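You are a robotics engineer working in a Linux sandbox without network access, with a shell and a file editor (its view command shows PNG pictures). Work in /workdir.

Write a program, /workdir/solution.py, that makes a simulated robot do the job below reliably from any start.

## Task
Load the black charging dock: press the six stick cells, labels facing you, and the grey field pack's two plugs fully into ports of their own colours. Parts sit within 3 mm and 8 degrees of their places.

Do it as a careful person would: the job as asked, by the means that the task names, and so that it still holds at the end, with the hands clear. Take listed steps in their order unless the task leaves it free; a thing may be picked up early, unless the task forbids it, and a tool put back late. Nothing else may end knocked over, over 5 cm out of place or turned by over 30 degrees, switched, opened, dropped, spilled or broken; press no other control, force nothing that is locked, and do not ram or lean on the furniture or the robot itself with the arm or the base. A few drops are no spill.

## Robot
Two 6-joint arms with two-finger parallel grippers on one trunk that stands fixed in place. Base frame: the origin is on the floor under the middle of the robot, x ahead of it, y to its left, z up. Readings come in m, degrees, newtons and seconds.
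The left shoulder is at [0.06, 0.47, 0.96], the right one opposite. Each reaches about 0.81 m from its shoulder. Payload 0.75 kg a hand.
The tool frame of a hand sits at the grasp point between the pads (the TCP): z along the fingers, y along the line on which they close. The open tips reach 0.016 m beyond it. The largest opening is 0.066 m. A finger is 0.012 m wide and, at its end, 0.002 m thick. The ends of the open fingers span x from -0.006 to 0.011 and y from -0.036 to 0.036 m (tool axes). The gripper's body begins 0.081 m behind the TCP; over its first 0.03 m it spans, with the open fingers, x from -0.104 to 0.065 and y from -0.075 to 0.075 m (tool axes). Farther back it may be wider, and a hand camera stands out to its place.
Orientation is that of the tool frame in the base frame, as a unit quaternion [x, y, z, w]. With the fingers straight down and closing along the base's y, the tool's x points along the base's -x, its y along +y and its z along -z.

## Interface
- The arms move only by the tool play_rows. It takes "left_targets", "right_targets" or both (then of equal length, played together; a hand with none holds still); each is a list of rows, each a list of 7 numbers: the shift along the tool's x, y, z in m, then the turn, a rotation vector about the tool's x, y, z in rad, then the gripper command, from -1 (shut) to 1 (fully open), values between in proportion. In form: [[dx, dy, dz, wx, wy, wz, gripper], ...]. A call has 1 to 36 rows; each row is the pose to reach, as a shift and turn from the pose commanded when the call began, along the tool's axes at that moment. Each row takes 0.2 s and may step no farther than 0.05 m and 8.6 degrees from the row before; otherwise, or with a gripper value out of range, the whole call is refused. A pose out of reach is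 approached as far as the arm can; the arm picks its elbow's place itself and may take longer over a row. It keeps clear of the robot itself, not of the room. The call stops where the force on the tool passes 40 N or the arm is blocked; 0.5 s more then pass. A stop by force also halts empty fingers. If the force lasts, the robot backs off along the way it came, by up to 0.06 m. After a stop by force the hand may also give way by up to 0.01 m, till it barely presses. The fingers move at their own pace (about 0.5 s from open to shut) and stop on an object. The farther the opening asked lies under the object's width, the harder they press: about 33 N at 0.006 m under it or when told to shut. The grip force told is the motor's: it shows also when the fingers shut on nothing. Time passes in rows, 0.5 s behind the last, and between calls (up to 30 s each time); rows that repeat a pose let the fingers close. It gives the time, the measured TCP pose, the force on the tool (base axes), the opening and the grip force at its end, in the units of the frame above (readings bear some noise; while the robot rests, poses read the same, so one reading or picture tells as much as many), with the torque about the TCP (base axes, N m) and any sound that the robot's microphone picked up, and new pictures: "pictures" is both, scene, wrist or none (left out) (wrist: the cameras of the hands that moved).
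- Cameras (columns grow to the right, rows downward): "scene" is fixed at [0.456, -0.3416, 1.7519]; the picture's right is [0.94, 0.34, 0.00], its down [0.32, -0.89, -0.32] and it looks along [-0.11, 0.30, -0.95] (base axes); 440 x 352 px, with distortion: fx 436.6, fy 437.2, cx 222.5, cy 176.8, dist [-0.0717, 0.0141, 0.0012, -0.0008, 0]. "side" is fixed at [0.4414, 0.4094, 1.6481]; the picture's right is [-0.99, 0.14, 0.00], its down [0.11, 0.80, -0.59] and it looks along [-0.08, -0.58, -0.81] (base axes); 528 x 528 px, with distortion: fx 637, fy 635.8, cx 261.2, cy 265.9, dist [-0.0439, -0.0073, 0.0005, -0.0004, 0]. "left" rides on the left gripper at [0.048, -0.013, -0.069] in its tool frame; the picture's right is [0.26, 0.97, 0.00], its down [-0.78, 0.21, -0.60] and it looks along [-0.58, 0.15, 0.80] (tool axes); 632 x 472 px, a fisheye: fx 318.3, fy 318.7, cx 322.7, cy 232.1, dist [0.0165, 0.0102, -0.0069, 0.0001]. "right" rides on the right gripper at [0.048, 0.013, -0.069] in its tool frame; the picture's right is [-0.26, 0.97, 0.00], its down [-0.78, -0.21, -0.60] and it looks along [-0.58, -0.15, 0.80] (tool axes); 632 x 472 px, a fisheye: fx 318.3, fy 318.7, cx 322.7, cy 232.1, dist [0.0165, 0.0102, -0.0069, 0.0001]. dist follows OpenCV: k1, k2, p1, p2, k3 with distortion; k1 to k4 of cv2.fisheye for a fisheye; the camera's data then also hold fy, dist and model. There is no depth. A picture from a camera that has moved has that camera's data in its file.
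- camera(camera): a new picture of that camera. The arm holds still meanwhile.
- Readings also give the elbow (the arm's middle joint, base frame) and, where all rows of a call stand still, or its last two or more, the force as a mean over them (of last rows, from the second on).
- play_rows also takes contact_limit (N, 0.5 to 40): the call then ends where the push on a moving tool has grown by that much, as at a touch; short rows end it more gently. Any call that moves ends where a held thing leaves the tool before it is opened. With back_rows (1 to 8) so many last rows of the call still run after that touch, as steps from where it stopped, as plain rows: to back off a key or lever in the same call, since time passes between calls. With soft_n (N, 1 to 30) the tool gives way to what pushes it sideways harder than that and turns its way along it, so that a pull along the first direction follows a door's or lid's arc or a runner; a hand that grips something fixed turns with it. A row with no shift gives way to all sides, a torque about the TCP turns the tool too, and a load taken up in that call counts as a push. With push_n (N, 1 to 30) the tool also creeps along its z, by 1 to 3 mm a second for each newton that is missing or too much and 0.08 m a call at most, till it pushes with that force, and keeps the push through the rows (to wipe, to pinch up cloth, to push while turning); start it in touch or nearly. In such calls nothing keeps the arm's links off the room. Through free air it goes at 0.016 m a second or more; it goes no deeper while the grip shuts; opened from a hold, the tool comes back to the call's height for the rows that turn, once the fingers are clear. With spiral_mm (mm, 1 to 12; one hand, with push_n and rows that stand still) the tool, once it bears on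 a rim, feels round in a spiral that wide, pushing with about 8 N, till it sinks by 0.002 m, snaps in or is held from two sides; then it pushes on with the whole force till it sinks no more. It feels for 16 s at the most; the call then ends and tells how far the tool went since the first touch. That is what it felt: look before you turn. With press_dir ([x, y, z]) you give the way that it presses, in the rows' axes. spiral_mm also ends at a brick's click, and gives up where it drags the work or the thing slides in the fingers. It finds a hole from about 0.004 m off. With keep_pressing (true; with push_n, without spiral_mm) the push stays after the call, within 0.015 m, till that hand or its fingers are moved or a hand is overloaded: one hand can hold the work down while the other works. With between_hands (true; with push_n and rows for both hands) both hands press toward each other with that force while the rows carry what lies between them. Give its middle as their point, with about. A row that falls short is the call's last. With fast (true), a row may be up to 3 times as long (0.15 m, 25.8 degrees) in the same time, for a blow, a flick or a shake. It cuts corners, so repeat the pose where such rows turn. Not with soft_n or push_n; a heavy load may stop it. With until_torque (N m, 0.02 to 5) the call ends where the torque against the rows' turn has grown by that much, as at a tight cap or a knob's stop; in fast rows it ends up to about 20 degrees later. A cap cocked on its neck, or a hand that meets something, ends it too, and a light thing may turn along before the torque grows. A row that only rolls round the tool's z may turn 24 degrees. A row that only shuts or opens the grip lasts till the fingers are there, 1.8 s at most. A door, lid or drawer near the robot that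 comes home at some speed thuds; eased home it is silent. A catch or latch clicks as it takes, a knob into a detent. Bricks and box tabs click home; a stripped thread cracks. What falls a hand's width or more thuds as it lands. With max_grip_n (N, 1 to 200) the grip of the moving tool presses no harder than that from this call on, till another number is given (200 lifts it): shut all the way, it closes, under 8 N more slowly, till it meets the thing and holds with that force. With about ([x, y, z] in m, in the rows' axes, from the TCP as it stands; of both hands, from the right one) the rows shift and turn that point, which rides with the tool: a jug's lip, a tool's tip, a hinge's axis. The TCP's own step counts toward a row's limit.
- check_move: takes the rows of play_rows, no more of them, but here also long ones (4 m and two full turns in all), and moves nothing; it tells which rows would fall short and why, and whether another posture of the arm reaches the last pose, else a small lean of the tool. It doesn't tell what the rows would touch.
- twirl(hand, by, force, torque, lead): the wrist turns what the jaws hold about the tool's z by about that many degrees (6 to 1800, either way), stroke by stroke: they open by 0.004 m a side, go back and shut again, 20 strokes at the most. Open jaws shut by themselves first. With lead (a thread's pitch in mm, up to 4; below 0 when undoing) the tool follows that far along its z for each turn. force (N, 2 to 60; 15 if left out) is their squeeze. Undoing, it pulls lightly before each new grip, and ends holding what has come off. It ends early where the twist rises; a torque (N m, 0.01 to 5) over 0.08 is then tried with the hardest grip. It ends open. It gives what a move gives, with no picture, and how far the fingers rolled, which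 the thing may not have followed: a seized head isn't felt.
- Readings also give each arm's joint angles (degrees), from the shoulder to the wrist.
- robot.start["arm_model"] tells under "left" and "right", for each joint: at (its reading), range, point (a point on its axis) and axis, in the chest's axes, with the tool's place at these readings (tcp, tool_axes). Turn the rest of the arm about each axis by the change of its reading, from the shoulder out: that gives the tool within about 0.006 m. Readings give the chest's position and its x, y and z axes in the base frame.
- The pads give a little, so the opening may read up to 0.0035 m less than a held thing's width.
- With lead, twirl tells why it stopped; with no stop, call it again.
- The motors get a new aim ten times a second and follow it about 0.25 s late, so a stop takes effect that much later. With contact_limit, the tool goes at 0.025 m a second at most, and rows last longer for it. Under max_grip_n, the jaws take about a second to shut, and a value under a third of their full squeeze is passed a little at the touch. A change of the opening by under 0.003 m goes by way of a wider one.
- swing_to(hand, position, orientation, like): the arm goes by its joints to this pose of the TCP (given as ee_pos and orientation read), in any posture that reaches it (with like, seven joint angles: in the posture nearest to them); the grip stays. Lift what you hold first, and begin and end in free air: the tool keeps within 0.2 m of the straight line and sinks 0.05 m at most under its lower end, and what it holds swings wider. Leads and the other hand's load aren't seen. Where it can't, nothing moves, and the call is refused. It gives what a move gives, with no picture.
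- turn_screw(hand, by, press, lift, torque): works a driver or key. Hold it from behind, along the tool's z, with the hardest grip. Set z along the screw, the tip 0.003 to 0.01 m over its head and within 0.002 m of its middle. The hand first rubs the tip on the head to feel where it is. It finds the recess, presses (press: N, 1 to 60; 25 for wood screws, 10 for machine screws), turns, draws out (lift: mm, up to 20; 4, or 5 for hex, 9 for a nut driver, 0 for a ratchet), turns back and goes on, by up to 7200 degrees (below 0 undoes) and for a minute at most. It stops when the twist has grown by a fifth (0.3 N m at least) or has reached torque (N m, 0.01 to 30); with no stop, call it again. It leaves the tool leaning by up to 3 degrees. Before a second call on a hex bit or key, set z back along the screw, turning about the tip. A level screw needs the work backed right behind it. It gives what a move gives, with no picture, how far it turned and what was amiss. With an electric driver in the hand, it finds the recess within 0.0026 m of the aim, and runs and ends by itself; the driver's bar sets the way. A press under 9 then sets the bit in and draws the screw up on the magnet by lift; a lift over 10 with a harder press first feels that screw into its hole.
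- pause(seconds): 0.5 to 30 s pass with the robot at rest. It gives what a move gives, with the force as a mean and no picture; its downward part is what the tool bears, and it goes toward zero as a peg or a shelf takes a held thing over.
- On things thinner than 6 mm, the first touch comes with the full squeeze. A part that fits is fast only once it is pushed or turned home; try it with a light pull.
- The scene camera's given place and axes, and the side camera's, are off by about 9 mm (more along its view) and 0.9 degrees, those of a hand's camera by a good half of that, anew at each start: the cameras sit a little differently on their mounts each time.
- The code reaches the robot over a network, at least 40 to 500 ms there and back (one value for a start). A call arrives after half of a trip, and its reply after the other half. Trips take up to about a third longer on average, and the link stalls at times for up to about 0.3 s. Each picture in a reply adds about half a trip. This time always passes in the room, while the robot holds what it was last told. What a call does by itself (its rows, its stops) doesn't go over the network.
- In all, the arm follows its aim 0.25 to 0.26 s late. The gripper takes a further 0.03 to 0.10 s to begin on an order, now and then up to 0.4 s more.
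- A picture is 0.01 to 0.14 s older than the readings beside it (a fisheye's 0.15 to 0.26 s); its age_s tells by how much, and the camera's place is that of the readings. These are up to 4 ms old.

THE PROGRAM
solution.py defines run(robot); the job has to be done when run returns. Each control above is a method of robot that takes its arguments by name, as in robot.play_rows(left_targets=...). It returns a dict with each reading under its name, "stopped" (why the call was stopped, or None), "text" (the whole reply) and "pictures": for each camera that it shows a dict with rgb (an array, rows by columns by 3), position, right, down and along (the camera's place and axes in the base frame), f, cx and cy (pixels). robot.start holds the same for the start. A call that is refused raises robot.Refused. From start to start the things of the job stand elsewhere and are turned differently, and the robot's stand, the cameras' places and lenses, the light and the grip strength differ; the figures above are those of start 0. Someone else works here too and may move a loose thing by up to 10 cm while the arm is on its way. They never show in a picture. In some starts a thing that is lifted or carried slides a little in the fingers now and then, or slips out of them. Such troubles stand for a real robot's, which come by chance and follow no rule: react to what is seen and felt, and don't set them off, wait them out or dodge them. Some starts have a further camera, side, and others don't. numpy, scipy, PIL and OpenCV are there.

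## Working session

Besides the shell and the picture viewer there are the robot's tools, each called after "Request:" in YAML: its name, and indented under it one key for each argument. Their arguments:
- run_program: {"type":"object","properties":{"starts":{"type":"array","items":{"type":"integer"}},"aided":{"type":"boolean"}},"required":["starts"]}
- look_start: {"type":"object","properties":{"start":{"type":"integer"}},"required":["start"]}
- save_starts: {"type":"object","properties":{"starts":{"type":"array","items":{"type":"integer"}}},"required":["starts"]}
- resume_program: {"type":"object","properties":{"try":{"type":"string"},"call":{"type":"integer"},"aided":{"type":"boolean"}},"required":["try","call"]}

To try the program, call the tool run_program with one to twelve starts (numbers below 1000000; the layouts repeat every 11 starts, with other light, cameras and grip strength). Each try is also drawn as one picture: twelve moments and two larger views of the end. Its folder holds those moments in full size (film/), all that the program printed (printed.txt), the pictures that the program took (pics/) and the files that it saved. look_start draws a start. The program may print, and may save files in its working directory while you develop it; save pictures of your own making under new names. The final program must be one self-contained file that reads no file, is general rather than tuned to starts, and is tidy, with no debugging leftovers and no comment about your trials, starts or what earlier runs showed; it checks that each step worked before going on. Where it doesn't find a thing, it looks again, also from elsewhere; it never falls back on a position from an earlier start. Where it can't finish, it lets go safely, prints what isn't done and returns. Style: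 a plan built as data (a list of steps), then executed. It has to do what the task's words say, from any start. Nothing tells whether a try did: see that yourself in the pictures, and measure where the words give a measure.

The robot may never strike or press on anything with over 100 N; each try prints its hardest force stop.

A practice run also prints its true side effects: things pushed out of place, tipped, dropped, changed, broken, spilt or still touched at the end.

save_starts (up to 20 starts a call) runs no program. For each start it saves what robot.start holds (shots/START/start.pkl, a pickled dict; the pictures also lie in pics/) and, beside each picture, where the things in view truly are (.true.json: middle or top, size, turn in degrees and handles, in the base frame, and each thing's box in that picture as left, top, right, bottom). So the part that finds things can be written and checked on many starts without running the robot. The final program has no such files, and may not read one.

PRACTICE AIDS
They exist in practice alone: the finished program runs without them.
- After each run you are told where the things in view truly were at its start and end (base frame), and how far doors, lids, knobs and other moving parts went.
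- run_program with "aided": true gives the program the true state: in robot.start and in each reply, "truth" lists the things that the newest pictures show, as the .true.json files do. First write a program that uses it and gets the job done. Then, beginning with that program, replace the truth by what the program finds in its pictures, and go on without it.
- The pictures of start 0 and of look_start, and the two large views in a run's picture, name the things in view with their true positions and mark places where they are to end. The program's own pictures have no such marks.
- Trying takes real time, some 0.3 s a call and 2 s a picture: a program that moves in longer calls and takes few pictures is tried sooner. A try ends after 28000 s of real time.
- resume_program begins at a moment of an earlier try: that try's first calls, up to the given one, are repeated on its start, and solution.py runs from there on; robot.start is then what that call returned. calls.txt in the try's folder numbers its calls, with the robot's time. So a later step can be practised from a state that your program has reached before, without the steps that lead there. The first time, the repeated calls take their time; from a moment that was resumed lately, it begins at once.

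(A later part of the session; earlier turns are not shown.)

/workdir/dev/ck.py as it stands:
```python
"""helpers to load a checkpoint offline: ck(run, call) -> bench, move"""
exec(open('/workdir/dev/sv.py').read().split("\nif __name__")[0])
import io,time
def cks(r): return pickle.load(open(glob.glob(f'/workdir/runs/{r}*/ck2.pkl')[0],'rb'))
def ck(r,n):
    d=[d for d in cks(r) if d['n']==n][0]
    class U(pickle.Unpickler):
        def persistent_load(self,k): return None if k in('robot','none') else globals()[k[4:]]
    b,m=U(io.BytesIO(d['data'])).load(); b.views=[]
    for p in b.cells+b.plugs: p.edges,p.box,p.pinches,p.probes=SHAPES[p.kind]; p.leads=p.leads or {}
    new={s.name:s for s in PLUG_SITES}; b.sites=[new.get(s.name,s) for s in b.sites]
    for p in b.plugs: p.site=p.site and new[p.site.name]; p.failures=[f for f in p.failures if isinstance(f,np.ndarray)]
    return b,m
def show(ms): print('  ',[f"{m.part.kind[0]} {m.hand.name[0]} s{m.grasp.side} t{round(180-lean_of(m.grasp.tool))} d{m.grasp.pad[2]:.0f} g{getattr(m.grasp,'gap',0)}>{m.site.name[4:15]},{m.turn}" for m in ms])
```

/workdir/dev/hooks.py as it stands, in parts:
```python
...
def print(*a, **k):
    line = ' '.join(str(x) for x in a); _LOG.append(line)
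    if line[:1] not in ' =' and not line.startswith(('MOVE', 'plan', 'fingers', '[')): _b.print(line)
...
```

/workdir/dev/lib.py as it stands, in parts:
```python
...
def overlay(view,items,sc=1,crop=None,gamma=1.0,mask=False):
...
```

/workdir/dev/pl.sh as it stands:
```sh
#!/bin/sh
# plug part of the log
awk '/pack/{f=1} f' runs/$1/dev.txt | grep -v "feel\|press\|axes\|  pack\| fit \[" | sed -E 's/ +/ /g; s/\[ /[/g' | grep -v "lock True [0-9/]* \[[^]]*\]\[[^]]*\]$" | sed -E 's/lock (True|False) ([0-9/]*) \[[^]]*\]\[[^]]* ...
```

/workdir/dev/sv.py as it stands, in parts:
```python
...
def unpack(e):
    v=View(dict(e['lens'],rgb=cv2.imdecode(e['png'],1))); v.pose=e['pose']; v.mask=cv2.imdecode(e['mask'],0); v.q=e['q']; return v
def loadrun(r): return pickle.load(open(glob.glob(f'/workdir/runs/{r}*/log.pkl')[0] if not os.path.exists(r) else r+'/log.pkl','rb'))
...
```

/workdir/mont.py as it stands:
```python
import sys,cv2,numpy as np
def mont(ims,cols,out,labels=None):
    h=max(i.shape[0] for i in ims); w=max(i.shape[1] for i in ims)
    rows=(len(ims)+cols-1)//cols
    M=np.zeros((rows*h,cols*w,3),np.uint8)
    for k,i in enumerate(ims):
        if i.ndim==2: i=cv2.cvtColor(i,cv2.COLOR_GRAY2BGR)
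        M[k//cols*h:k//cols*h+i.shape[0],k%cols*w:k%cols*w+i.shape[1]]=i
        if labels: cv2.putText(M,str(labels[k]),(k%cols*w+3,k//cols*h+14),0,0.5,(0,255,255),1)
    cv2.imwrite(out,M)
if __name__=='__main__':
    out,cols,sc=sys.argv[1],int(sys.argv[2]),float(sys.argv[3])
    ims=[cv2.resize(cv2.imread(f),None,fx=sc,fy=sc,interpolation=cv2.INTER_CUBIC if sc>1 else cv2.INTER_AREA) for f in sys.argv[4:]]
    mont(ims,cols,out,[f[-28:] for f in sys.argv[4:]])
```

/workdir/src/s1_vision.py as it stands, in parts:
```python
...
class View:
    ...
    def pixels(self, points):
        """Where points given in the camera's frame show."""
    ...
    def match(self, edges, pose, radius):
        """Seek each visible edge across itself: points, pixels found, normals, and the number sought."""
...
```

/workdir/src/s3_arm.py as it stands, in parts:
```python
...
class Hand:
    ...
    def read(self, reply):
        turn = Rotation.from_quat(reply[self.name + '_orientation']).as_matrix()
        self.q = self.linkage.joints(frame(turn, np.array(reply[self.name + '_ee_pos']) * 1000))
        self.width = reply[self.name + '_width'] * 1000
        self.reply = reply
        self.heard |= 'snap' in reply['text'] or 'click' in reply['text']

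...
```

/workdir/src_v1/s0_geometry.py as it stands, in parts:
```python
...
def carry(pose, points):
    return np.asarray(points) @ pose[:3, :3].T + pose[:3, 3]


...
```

```bash
cd /workdir && ls runs | tail -20; cat dev/ov.py; cat dev/sv.py; cat dev/lib.py; ls shots/0 shots/0/pics
```

```text
009_start7
009_start8
009_start9
010_start0
010_start2
010_start8
011_start2
012_start0
012_start1
012_start2
012_start8
013_start2
014_start23
014_start24
014_start25
014_start26
014_start28
014_start29
014_start31
014_start32
exec(open('/workdir/dev/sv.py').read().split("\nif __name__")[0])
ims=[];lab=[]
for r in sys.argv[2:]:
    D=loadrun(r); n,kind,pose,leads=[l for l in D['leads'] if l[1]=='white'][0]
    # the first seek view (from above) and one study view
    log=open(glob.glob(f'/workdir/runs/{r}*/dev.txt')[0]).read().split('\n'); k=[i for i,l in enumerate(log) if ' pack ' in l][0]
    first=int([l for l in log[:k] if l.startswith('  [v')][-4].split()[0][2:])
    for i in (first,first+1,first+2):
        v=unpack(D['views'][i]); c=v.project(np.array([[-110,230,20.]]))[0]; R=125; S=2.2
        M=np.array([[S,0,-S*(c[0]-R)],[0,S,-S*(c[1]-R*.8)]]); im=cv2.warpAffine(v.image[...,:3],M,(int(2*R*S),int(1.6*R*S)),flags=cv2.INTER_CUBIC).clip(0,255).astype(np.uint8).copy()
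        if sys.argv[1]=='1':
          for L,col in zip(leads,((0,255,0),(0,255,255))):
            for p in v.project(L[:len(L)//2+1])@M[:,:2].T+M[:,2]: cv2.circle(im,(int(p[0]),int(p[1])),1,col,-1)
        ims.append(cv2.rotate(im,cv2.ROTATE_180)); lab.append(f'{r} {i}')
mont(ims,3,'/workdir/v/a.png',lab)
"""sv.py RUN cols scale idx[:x0,y0,x1,y1]... -> v/a.png  (idx suffix r = raw)"""
exec(open('/workdir/dev/lib.py').read())
def unpack(e):
    v=View(dict(e['lens'],rgb=cv2.imdecode(e['png'],1))); v.pose=e['pose']; v.mask=cv2.imdecode(e['mask'],0); v.q=e['q']; return v
def loadrun(r): return pickle.load(open(glob.glob(f'/workdir/runs/{r}*/log.pkl')[0] if not os.path.exists(r) else r+'/log.pkl','rb'))
if __name__=='__main__':
    D=loadrun(sys.argv[1]); ims=[];lab=[]
    for a in sys.argv[4:]:
        t=a.split(':'); raw=t[0].endswith('r'); i=int(t[0].rstrip('r')); e=D['views'][i]; v=unpack(e); crop=tuple(map(int,t[1].split(','))) if len(t)>1 else None
        it=[] if raw else e['items']
        im=overlay(v,[(np.vstack([moved_edges(T,E.astype(float)) for E,T in it]),np.eye(4))] if it else [],float(sys.argv[3]),crop,.75,not raw)
        if 'load' in e and not raw:
            v.mask=v.rim; i2=overlay(v,[(e['load'][0][:0],np.eye(4)),(e['load'][0].astype(float),e['load'][1])],float(sys.argv[3]),crop,.75); m=(i2==(255,0,255)).all(2); im[m]=(0,255,255)
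        ims.append(im); lab.append(f"{i} {e['hand']} {e['tag']}")
    mont(ims,int(sys.argv[2]),'/workdir/v/a.png',lab)
import sys,glob,pickle,json,os
sys.path.insert(0,'/workdir')
from mont import mont
def _src(upto=99):
    return [f for f in sorted(glob.glob('/workdir/src/s*.py'))]
for _f in _src(): exec(compile(open(_f).read(),_f,'exec'))
DEV=dict(views=[]);np.set_printoptions(precision=2,suppress=True,linewidth=200)
def bgr(v): return np.ascontiguousarray(np.clip(v.image[...,2::-1],0,255).astype(np.uint8))
def overlay(view,items,sc=1,crop=None,gamma=1.0,mask=False):
    im=bgr(view)
    if gamma!=1: im=(255*(im/255.)**gamma).astype(np.uint8)
    x0,y0,x1,y1=crop or (0,0,im.shape[1],im.shape[0])
    if mask: cv2.drawContours(im,cv2.findContours(view.mask,cv2.RETR_LIST,1)[0],-1,(255,0,255),1)
    im=cv2.getRectSubPix(im,(x1-x0,y1-y0),((x0+x1-1)/2,(y0+y1-1)/2))
    im=cv2.resize(im,None,fx=sc,fy=sc,interpolation=cv2.INTER_CUBIC)
    for k,(edges,pose) in enumerate(items):
        _,px,_=view.visible(edges,pose)
        for p in px: cv2.circle(im,tuple(np.round((p-(x0,y0)+.5)*sc-.5).astype(int)),1 if sc>1.5 else 0,((0,255,0),(255,0,255),(0,255,255))[k%3],-1)
    return im
def around(view,P,r):
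    c=view.pixels(P); return (int(c[0]-r),int(c[1]-r),int(c[0]+r),int(c[1]+r))
shots/0:
pics
start.pkl

shots/0/pics:
000_left.json
000_left.png
000_left.true.json
000_right.json
000_right.png
000_right.true.json
000_scene.json
000_scene.png
000_scene.true.json
000_side.json
000_side.png
000_side.true.json
```

```bash
cd /workdir && python3 dev/ov.py 0 014_start23 014_start24 014_start25 014_start26 && cp v/a.png v/a1.png && python3 dev/ov.py 0 014_start28 014_start29 014_start31 014_start32 && cp v/a.png v/a2.png
```

```text
(no output)
```

View /workdir/v/a1.png

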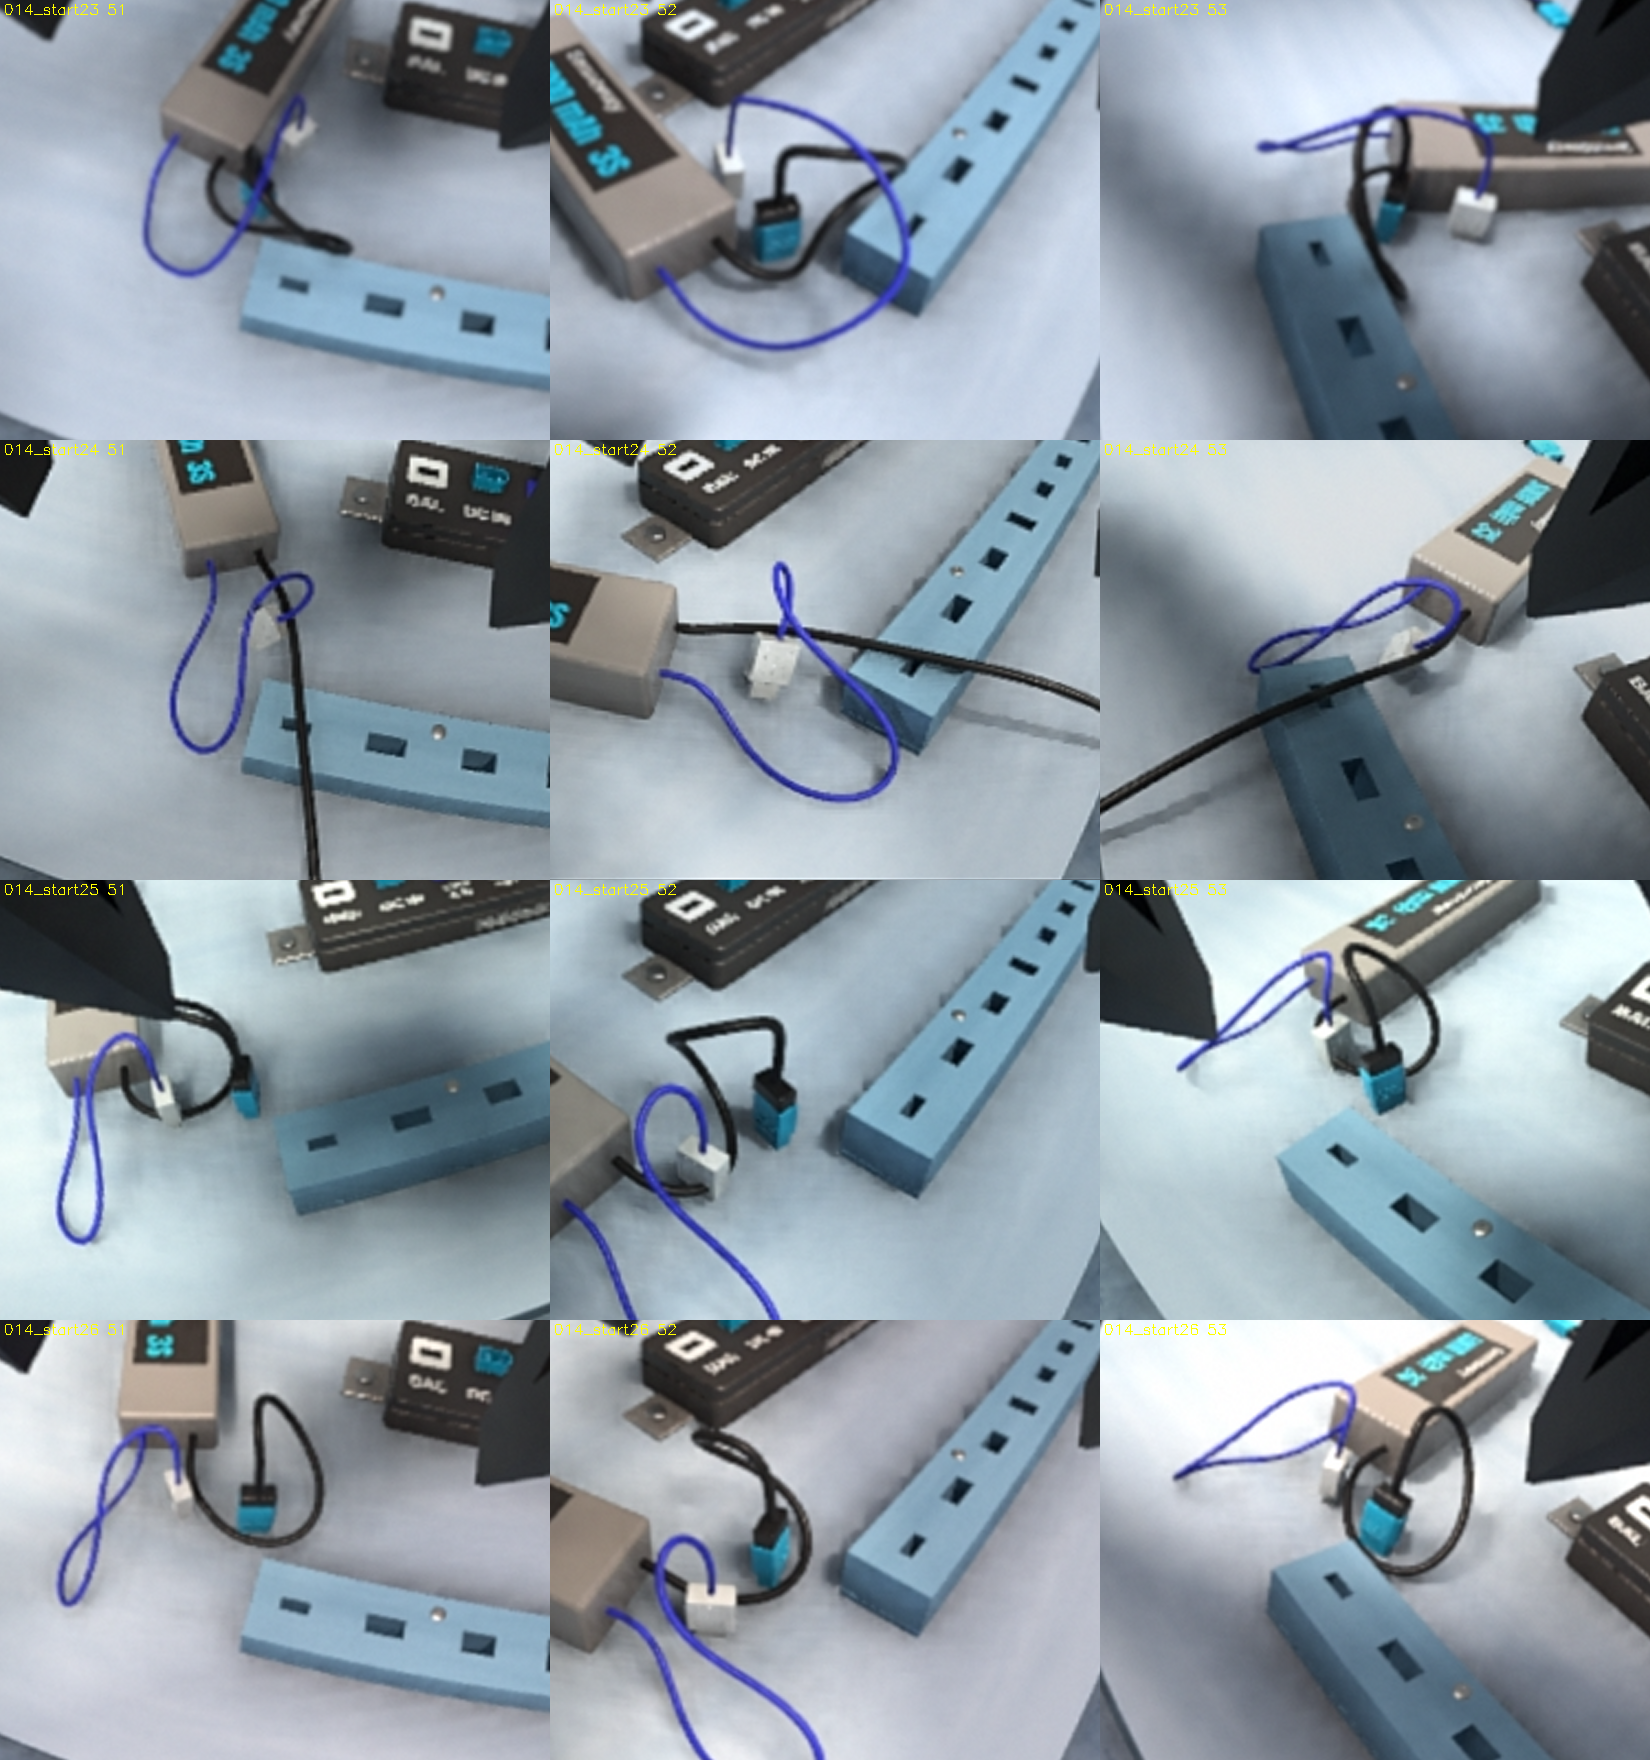

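View /workdir/v/a2.png

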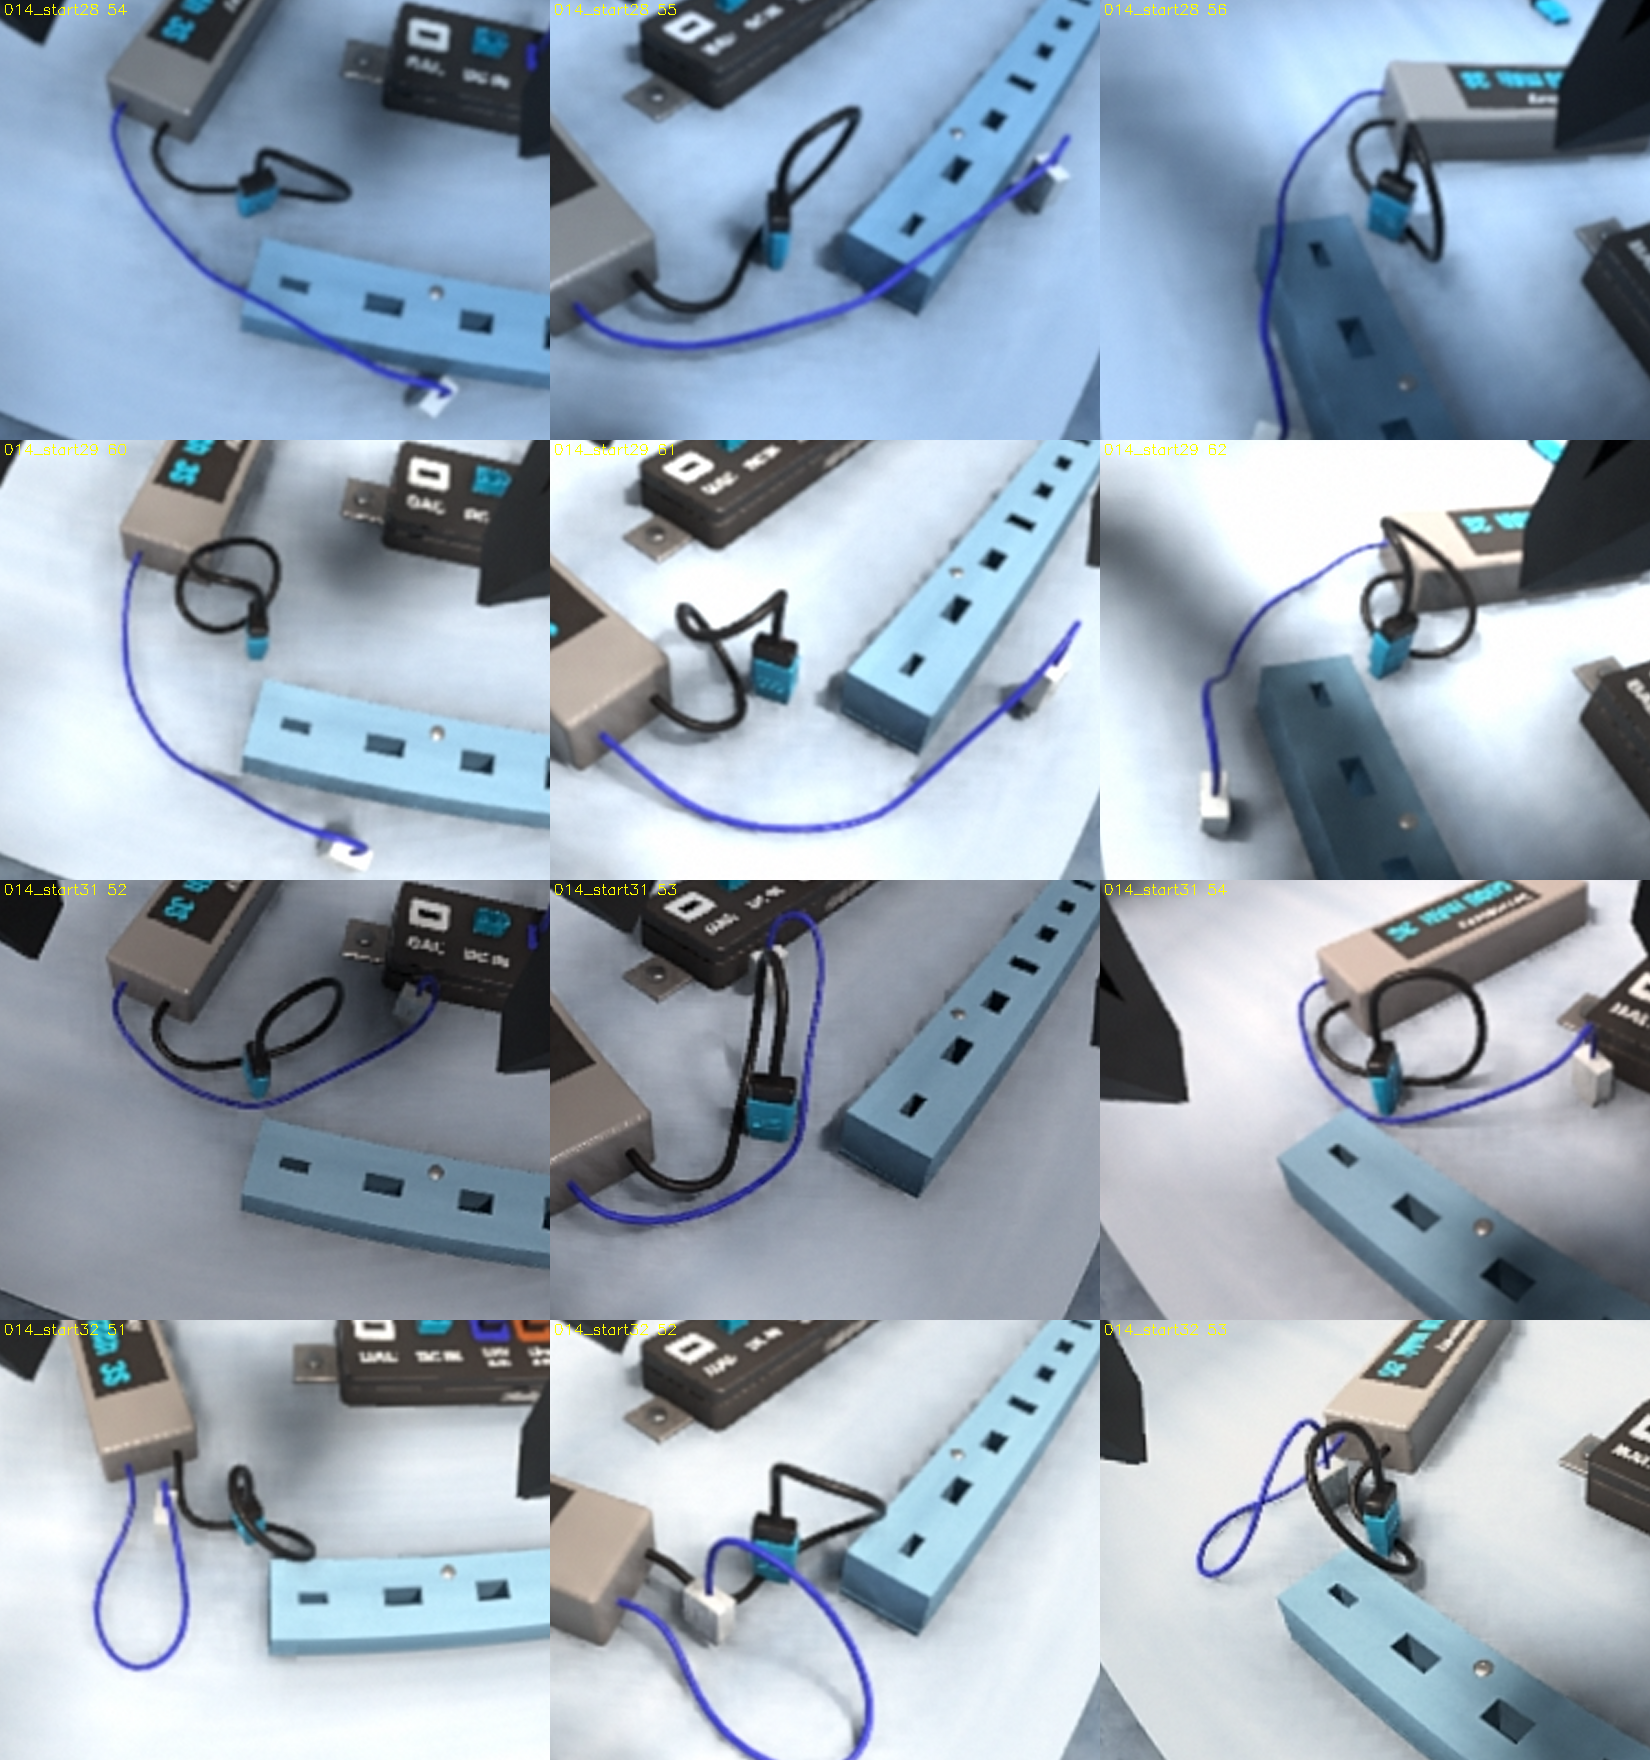

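```bash
cd /workdir && cp -r src old/src_014 && time python3 dev/q3.py
```

```text
012_start0 308 w      s270 t5 d10 g10 [ 0.   0.3  9.1 13.8] [ 0.   0.3  8.9 13.8] ['the fingers missed the white plug.']
012_start0 418 y      s0 t35 d15 g10 [0.2 0.7 0.  0. ] [0.2 0.7 0.  0. ] []
012_start0 544 w      s0 t35 d10 g10 [0.  0.  1.1 1.1] [0.  0.  1.1 1.1] []
012_start0 601 w slot s180 t50 d10 g10 [1.7 0.  0.  0. ] [1.7 0.  0.  0. ] []
012_start0 646 y      s0 t62 d15 g10 [0. 0. 0. 0.] [0. 0. 0. 0.] ['the yellow plug does not sit in the yello']
012_start1 298 w      s0 t35 d10 g10 [ 9.2  6.5 26.5 26.7] [ 9.3  6.5 26.4 26.7] []
012_start1 339 y      s270 t35 d10 g10 [ 9.7  7.2  0.  18.6] [ 9.7  7.2  0.  18.6] ['the yellow plug is not where it was.']
012_start2 355 w      s90 t40 d10 g10 [6.4 5.1 0.  0. ] [6.5 5.1 0.  0. ] ['the white plug is not where it was.']
012_start2 400 y      s270 t55 d10 g10 [0. 0. 0. 0.] [0. 0. 0. 0.] ['the yellow plug found no way into the yel']
012_start8 274 y      s180 t10 d10 g10 [0.1 0.2 0.  0. ] [0.  0.2 0.  0. ] ['the yellow plug does not sit in the wide ']
012_start8 359 w      s0 t35 d10 g10 [0. 0. 0. 0.] [0. 0. 0. 0.] []
012_start8 427 y      s90 t35 d10 g10 [0. 0. 0. 0.] [0. 0. 0. 0.] []
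012_start8 475 y slot s0 t55 d10 g10 [0. 0. 0. 0.] [0. 0. 0. 0.] []
014_start23 334 w      s0 t35 d15 g10 [ 9.4  6.9 19.  19.1] [ 9.2  6.9 19.  19.1] ['the white plug is not where it was.']
014_start23 360 y      s270 t50 d10 g10 [7.5 4.9 0.  0. ] [8.  4.9 0.  0. ] ['the yellow plug is not where it was.']
014_start23 386 w      s180 t50 d10 g10 [0.  0.  0.1 0.1] [0.  0.  0.1 0.1] []
014_start24 319 w      s90 t45 d10 g24 [ 6.   7.7  0.3 12.4] [ 5.8  7.7  0.3 12.4] []
014_start24 416 y      s180 t45 d10 g10 [0. 0. 0. 0.] [0. 0. 0. 0.] []
014_start24 459 y slot s270 t30 d10 g10 [9.7 9.9 0.  0. ] [9.7 9.9 0.  0. ] ['the yellow plug is not where it was.']
014_start24 477 y slot s270 t30 d10 g10 [9.4 9.3 0.  0. ] [9.3 9.3 0.  0. ] ['the yellow plug is not seen in the hand.']
014_start25 322 w      s0 t50 d10 g10 [ 0.   0.  17.5 53.4] [ 0.   0.  17.5 53.4] ['the white plug is not where it was.']
014_start25 351 w      s90 t45 d15 g10 [0.6 0.  0.1 9.7] [0.6 0.  0.1 9.7] ['the fingers missed the white plug.']
014_start25 395 y      s0 t35 d10 g10 [0. 0. 0. 0.] [0. 0. 0. 0.] []
014_start25 455 y slot s0 t55 d10 g10 [0. 0. 0. 0.] [0. 0. 0. 0.] ['the yellow plug is not seen in the hand.']
014_start26 326 w      s180 t25 d10 g24 [0.  6.9 0.  3.4] [0.  6.9 0.  3.4] ['the white plug is not seen in the hand.']
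014_start26 370 y      s0 t55 d10 g10 [ 0.   0.   8.2 22.5] [ 0.   0.   8.2 22.5] []
014_start28 312 w      s270 t45 d15 g10 [6.  4.3 0.  0. ] [5.9 4.3 0.  0. ] ['the white plug lies badly in the hand.']
014_start28 403 w slot s180 t35 d10 g10 [0. 0. 0. 0.] [0. 0. 0. 0.] []
014_start28 454 y      s0 t55 d10 g10 [0. 0. 0. 0.] [0. 0. 0. 0.] []
014_start29 399 w      s90 t20 d10 g10 [0. 0. 0. 0.] [0. 0. 0. 0.] []
014_start29 453 y      s270 t40 d10 g24 [ 0.   0.  12.6 26. ] [ 0.   0.  12.5 26. ] ['the yellow plug is not seen in the hand.']
014_start29 594 y      s180 t45 d15 g10 [2.7 1.6 3.1 4.2] [2.7 1.6 3.1 4.2] []
014_start29 644 y slot s270 t25 d10 g24 [4.8 7.3 0.  0. ] [4.9 7.3 0.  0. ] ['the yellow plug is not where it was.']
014_start29 669 y slot s270 t25 d10 g24 [4.4 6.7 0.  0. ] [4.4 6.7 0.  0. ] ['the yellow plug is not where it was.']
014_start31 328 w      s180 t20 d10 g24 [0.  2.5 3.  3.5] [0.  2.5 3.  3.5] ['the white plug does not sit in the narrow']
014_start31 385 w slot s270 t45 d10 g10 [0. 0. 0. 0.] [0. 0. 0. 0.] []
014_start31 433 y      s0 t10 d10 g10 [ 0.   0.   0.  12.8] [ 0.   0.   0.  12.8] []
014_start31 473 y      s0 t50 d10 g24 [ 0.   0.   0.  22.5] [ 0.   0.   0.  22.5] []
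014_start32 309 w      s180 t25 d10 g10 [2.7 2.  0.  0. ] [2.7 2.  0.  0. ] ['the white plug does not sit in the narrow']
014_start32 379 y      s270 t10 d10 g24 [3.7 6.1 0.  0. ] [2.2 6.1 0.  0. ] ['the yellow plug is not where it was.']
014_start32 415 y      s270 t10 d10 g10 [11.5  4.4  5.9  6.1] [6.9 4.4 5.9 6.1] ['the yellow plug has moved out of reach.']
014_start32 452 y      s270 t10 d10 g10 [10.9  4.8  1.4  1.4] [8.  4.8 1.4 1.4] ['the yellow plug has moved out of reach.']
014_start32 490 y      s270 t10 d10 g10 [11.7  5.1  1.3  1.3] [7.7 5.1 1.3 1.3] ['the yellow plug has moved out of reach.']
real	0m1.680s
user	0m1.481s
sys	0m0.363s
```

```bash
cd /workdir && for r in 23 25 32; do echo "#### $r"; sh dev/pl.sh 014_start$r | head -60; done
```

```text
#### 23
 seek yellow plug 0.68 [-96.04 239.92 -0.95]
 study yellow plug 0.61 0.08 (array([-97.54, 239.75, -0.06]), 1, 146)
 study yellow plug 0.64 0.07 (array([-97.5 , 239.65, -0.21]), 2, 146)
 seek white plug 0.54 [-70.13 226.31 2.77]
 study white plug 0.58 0.0 (array([-67.22, 229.72, -0.38]), 2, 56)
 study white plug 0.61 0.01 (array([-67.24, 229.93, -0.31]), 2, 55)
 study white plug 0.6 0.0 (array([-67.31, 229.83, -0.3 ]), 1, 55)
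plan 4 26.11
MOVE white plug left side 0 tilt 35 15.0 the white port 0
MOVE yellow plug left side 90 tilt 15 10.0 the wide spare slot 0
MOVE yellow plug left side 270 tilt 30 10.0 the yellow port 0
== white plug the white port call 334
 confirm 0.19 [0.08 0.02 -0.02 0.86 5.48 0.75]
 confirm 0.18 [0.06 0.08 -0.06 -5.46 0.69 -0.76]
Setback: the white plug is not where it was.
 study yellow plug 0.85 0.09 (array([-102.36, 242.61, 3.5 ]), 38, 123)
 study white plug 0.65 0.0 (array([-67.58, 229.8 , 0.91]), 56, 48)
plan 3 23.19
MOVE yellow plug left side 270 tilt 50 10.0 the yellow port 0
MOVE white plug left side 180 tilt 45 10.0 the white port 180
== yellow plug the yellow port call 360
 confirm 0.41 [0.01 -0.07 -0.02 -2.24 -0. -0.21]
 confirm 0.51 [0.12 -0.06 -0.04 -1.98 -2.42 -2.06]
Setback: the yellow plug is not where it was.
 study yellow plug 0.68 0.08 (array([-100.42, 241.36, -0.02]), 2, 142)
 study white plug 0.67 0.0 (array([-68.15, 228.73, 1.7 ]), 63, 46)
plan 4 6.91
MOVE white plug left side 180 tilt 50 10.0 the white port 180
MOVE yellow plug left side 90 tilt 15 10.0 the wide spare slot 0
MOVE yellow plug left side 270 tilt 30 10.0 the yellow port 0
== white plug the white port call 386
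 confirm 0.71 [-0.01 0.01 -0.02 0.29 -0.23 -0.27]
 confirm 0.75 [-0.01 -0. 0.03 0.37 -0.33 0.09]
 grasp error [-0.92 0.07 -1.38]
 width 13.700000000000001
 [v93 c397] left True load [32]/[57] [-0.16 0.39 -0.14][-0.51 0.03 -0.12] at [-68.03 227.51 30.62]
 [v94 c400] left True load [35]/[56] [-0.58 -0.12 0.37][0.19 0.14 -0.23] at [-1.49 177.55 40.19]
 [v95 c402] left True load [30]/[56] [-0.2 -0.16 -0.04][0.26 0.09 0.19] at [0.36 179.04 26.54]
 !! c414 play_rows None ['heard: snap']
 seated white plug the white port 0.59 [-0.09 0.55 0.32] 3.3
 study yellow plug 0.79 0.05 (array([-95.58, 211.77, 4.58]), 56, 148)
 study yellow plug 0.75 0.08 (array([-95.68, 211.74, 4.3 ]), 56, 149)
plan 1 0
 seated white plug the white port 0.72 [0.24 0.02 0.68] 0.7
 study yellow plug 0.81 0.11 (array([-95.62, 211.6 , 4.57]), 57, 148)
plan 1 0
 seated white plug the white port 0.77 [0.21 0.05 0.19] 1.0
 study yellow plug 0.8 0.07 (array([-95.66, 211.58, 4.22]), 57, 149)
plan 1 0
 seated white plug the white port 0.68 [0.23 0.08 0.13] 0.9
Not docked: yellow plug.
calls 477 views 121 cpu 354
#### 25
 seek yellow plug 0.84 [-96.38 240.91 -0.32]
 study yellow plug 0.76 0.09 (array([-96.56, 240.17, -0.52]), 0, 76)
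 seek white plug 0.75 [-93.98 273.93 -0.64]
 study white plug 0.74 0.0 (array([-94.92, 273.97, -0.96]), 1, 94)
plan 4 11.83
MOVE white plug right side 0 tilt 50 10.0 the white port 0
MOVE yellow plug left side 270 tilt 40 10.0 the wide spare slot 0
MOVE yellow plug right side 0 tilt 55 10.0 the yellow port 0
== white plug the white port call 322
 confirm 0.21 [-0.03 0.01 -0. 0.09 -0.12 0.23]
 confirm 0.38 [0.02 0.01 -0.05 -1.19 0.49 -1.55]
Setback: the white plug is not where it was.
 study yellow plug 0.77 0.1 (array([-95.78, 239.99, -0.36]), 0, 77)
 study white plug 0.74 0.0 (array([-93.99, 275.42, -0.42]), 7, -86)
plan 5 13.78
MOVE white plug left side 90 tilt 45 15.0 the narrow spare slot 180
MOVE white plug right side 180 tilt 55 10.0 the white port 180
MOVE yellow plug left side 270 tilt 40 10.0 the wide spare slot 0
MOVE yellow plug right side 0 tilt 55 10.0 the yellow port 0
== white plug the narrow spare slot call 351
 confirm 0.72 [-0.01 -0.01 -0. 0.43 -0.53 0.41]
 confirm 0.64 [-0.01 0.03 0.01 -0.34 -0.27 0.22]
 grasp error [1.45 -0.22 1.23]
 width 0.0
Setback: the fingers missed the white plug.
 study yellow plug 0.81 0.1 (array([-96.13, 239.91, -0.6 ]), 0, 74)
 study white plug 0.56 0.01 (array([-46.75, 268.11, -0.25]), 36, 151)
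 study white plug 0.6 0.0 (array([-46.8 , 268.16, -0.52]), 35, -28)
 study white plug 0.62 0.01 (array([-47.4 , 268.19, -0.12]), 35, -29)
plan 3 4.15
MOVE yellow plug right side 0 tilt 35 10.0 the wide spare slot 0
MOVE yellow plug right side 0 tilt 55 10.0 the yellow port 0
== yellow plug the wide spare slot call 395
 confirm 0.82 [0.01 -0. 0.02 -0.11 0.1 0.48]
 confirm 0.66 [0. -0. 0.01 -0.62 0.06 0.21]
 grasp error [-1.46 0.62 0.59]
 width 14.4
 [v92 c406] right True load [34]/[46] [-0.41 0. 0.3 ][0.21 0.21 -0.37] at [-98.63 238.66 20.98]
 [v93 c409] right True load [30]/[46] [-0.23 -1.07 -0.13][0.15 0.09 0.02] at [-135.25 182.37 41.26]
 [v94 c411] right True load [43]/[46] [-0.36 0.39 -0.01][0.08 0.16 -0.22] at [-135.46 183.33 28.12]
 seated yellow plug the wide spare slot 0.52 [-0.04 -0.13 1.81] 4.8
 study yellow plug 0.88 0.1 (array([-136.49, 182.03, 18.21]), 12, 1)
 study white plug 0.71 0.0 (array([-46.7 , 268.55, -1.04]), 35, -30)
plan 2 1.74
MOVE yellow plug right side 0 tilt 55 10.0 the yellow port 0
== yellow plug the yellow port call 455
 confirm 0.71 [0. 0.03 -0.04 0.33 -0.22 -0.32]
 confirm 0.56 [-0.01 -0.05 -0.03 0.74 -0.26 0.1 ]
 grasp error [-0.06 0.83 0.27]
 width 15.100000000000001
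 [v106 c469] right True load [19]/[44] [0.02 -0.03 -0.25][0.34 -0.24 0.07] at [-136.01 181.15 32.87]
Setback: the yellow plug is not seen in the hand.
 [v107 c471] right True load [35]/[46] [-0.22 -0.1 0.12][0.12 -0.16 0.03] at [-1.13 150.99 45.54]
 [v108 c473] right True load [36]/[44] [-0.32 0.46 -0.13][0.28 -0.09 -0.61] at [-0.71 150.3 35.61]
 !! c496 play_rows None ['heard: snap']
 seated yellow plug the yellow port 0.75 [0.03 0.38 -0.38] 0.1
 study white plug 0.39 0.0 (array([-63.07, 218.09, 9.05]), 42, 20)
 study white plug 0.36 0.01 (array([-63.32, 220.33, 6.95]), 30, 17)
 study white plug 0.35 0.0 (array([-55.1 , 237.92, 25.78]), 32, 12)
 study white plug 0.41 0.02 (array([-59.5 , 213.94, 12.76]), 107, -137)
#### 32
 seek yellow plug 0.75 [-97.06 240.56 -0.09]
 study yellow plug 0.74 0.13 (array([-96.92, 240.45, -0.24]), 1, 115)
 seek white plug 0.65 [-95.53 274.1 -0.82]
 study white plug 0.7 0.0 (array([-97.06, 274.45, -0.73]), 3, 89)
plan 5 19.33
MOVE white plug left side 180 tilt 25 10.0 the narrow spare slot 180
MOVE white plug left side 180 tilt 55 10.0 the white port 180
MOVE yellow plug left side 270 tilt 55 15.0 the wide spare slot 0
MOVE yellow plug right side 0 tilt 55 10.0 the yellow port 0
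== white plug the narrow spare slot call 309
 confirm 0.76 [0. -0. 0.02 0.25 -0.24 -0.08]
 confirm 0.66 [0. -0.02 0.06 0.43 0.12 0.03]
 grasp error [0.1 -0.17 -0.33]
 width 14.0
 [v69 c320] left True load [33]/[48] [-2.07 12.84 -0.72][-2.04 -0.04 0.09] at [-97.68 276.46 26.43]
 [v70 c323] left True load [29]/[50] [-0.1 1.63 0.38][0.29 -0.08 -0.37] at [-136.96 217.16 41.35]
 [v71 c325] left True load [36]/[49] [0.01 1.15 0.18][0.23 -0.37 -0.36] at [-137.45 214.71 26.86]
 seated white plug the narrow spare slot 0.29 [-0.05 0.17 -0.06] 1.0
Setback: the white plug does not sit in the narrow spare slot.
 study yellow plug 0.72 0.1 (array([-82.96, 247.51, 1.31]), 15, 138)
 study white plug 0.37 0.0 (array([-120.07, 208.95, 40.59]), 131, -74)
 study white plug 0.67 0.0 (array([-130.13, 213.39, 27.26]), 21, 22)
plan 4 17.58
MOVE yellow plug left side 270 tilt 10 10.0 the wide spare slot 0
MOVE white plug left side 0 tilt 55 10.0 the white port 0
MOVE yellow plug right side 0 tilt 55 10.0 the yellow port 0
== yellow plug the wide spare slot call 379
 confirm 0.06 [-0. 0.04 0.03 1.11 -0.68 0.19]
 confirm 0.24 [-0.08 0.1 -0.09 -13.15 9.84 -0.76]
Setback: the yellow plug is not where it was.
 study yellow plug 0.72 0.11 (array([-78.15, 220.54, 1.27]), 41, 131)
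 study white plug 0.71 0.0 (array([-129.98, 213.67, 27.78]), 21, 23)
plan 4 26.87
MOVE yellow plug left side 270 tilt 10 10.0 the wide spare slot 0
MOVE white plug left side 0 tilt 55 10.0 the white port 0
MOVE yellow plug right side 0 tilt 55 10.0 the yellow port 0
== yellow plug the wide spare slot call 415
 confirm 0.48 [-0.11 0.2 0.22 -2.33 -1.42 0.08]
Setback: the yellow plug has moved out of reach.
 study yellow plug 0.7 0.09 (array([-81.09, 221.88, 1.97]), 41, 137)
 study white plug 0.7 0.0 (array([-130.07, 213.56, 27.79]), 21, 23)
plan 4 28.76
MOVE yellow plug left side 270 tilt 10 10.0 the wide spare slot 0
MOVE white plug left side 0 tilt 55 10.0 the white port 0
MOVE yellow plug right side 0 tilt 55 10.0 the yellow port 0
== yellow plug the wide spare slot call 452
 confirm 0.7 [0.11 0.29 0.13 -2.41 -0.01 0.85]
Setback: the yellow plug has moved out of reach.
 study yellow plug 0.74 0.11 (array([-81.67, 221.77, 2.45]), 42, 139)
 study white plug 0.71 0.0 (array([-130.13, 213.68, 27.8 ]), 21, -156)
plan 4 30.32
MOVE yellow plug left side 270 tilt 10 10.0 the wide spare slot 0
MOVE white plug left side 180 tilt 55 10.0 the white port 180
MOVE yellow plug right side 0 tilt 55 10.0 the yellow port 0
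== yellow plug the wide spare slot call 490
 confirm 0.79 [0.1 0.23 0.05 -2.19 0.58 0.36]
Setback: the yellow plug has moved out of reach.
 study yellow plug 0.75 0.1 (array([-81.66, 221.16, 2.12]), 42, 137)
 study white plug 0.71 0.0 (array([-130.1 , 213.65, 27.86]), 21, 23)
plan 4 32.9
```

```bash
cd /workdir && cat > dev/lo.py <<'EOF'
"""lo.py limit RUN... : held-part views with low agreement"""
exec(open('/workdir/dev/sv.py').read().split("\nif __name__")[0])
import re
ims=[];lab=[]
for r in sys.argv[2:]:
    D=loadrun(r)
    for l in open(glob.glob(f'/workdir/runs/{r}*/dev.txt')[0]):
        m=re.match(r'  \[v(\d+) c(\d+)\].* load \[(\d+)\]/\[(\d+)\]',l)
        if m and int(m[3])/(int(m[4])+8)<float(sys.argv[1]):
            e=D['views'][int(m[1])]; v=unpack(e); v.mask=v.rim; E,T=e['load']
            c=v.pixels(carry(T,(0,0,12.))); x,y=int(c[0]),int(c[1])
            ims.append(overlay(v,[(E.astype(float),T)],2.6,(x-60,y-55,x+60,y+55),.8)); lab.append(f"{r[4:]} v{m[1]} {m[3]}/{m[4]} w{e['width']:.1f}")
print(len(ims)); mont(ims[:30],6,'/workdir/v/a.png',lab[:30])
EOF
python3 dev/lo.py 0.45 014_start23 014_start24 014_start25 014_start26 014_start28 014_start29 014_start31 014_start32
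```

```text
16
```

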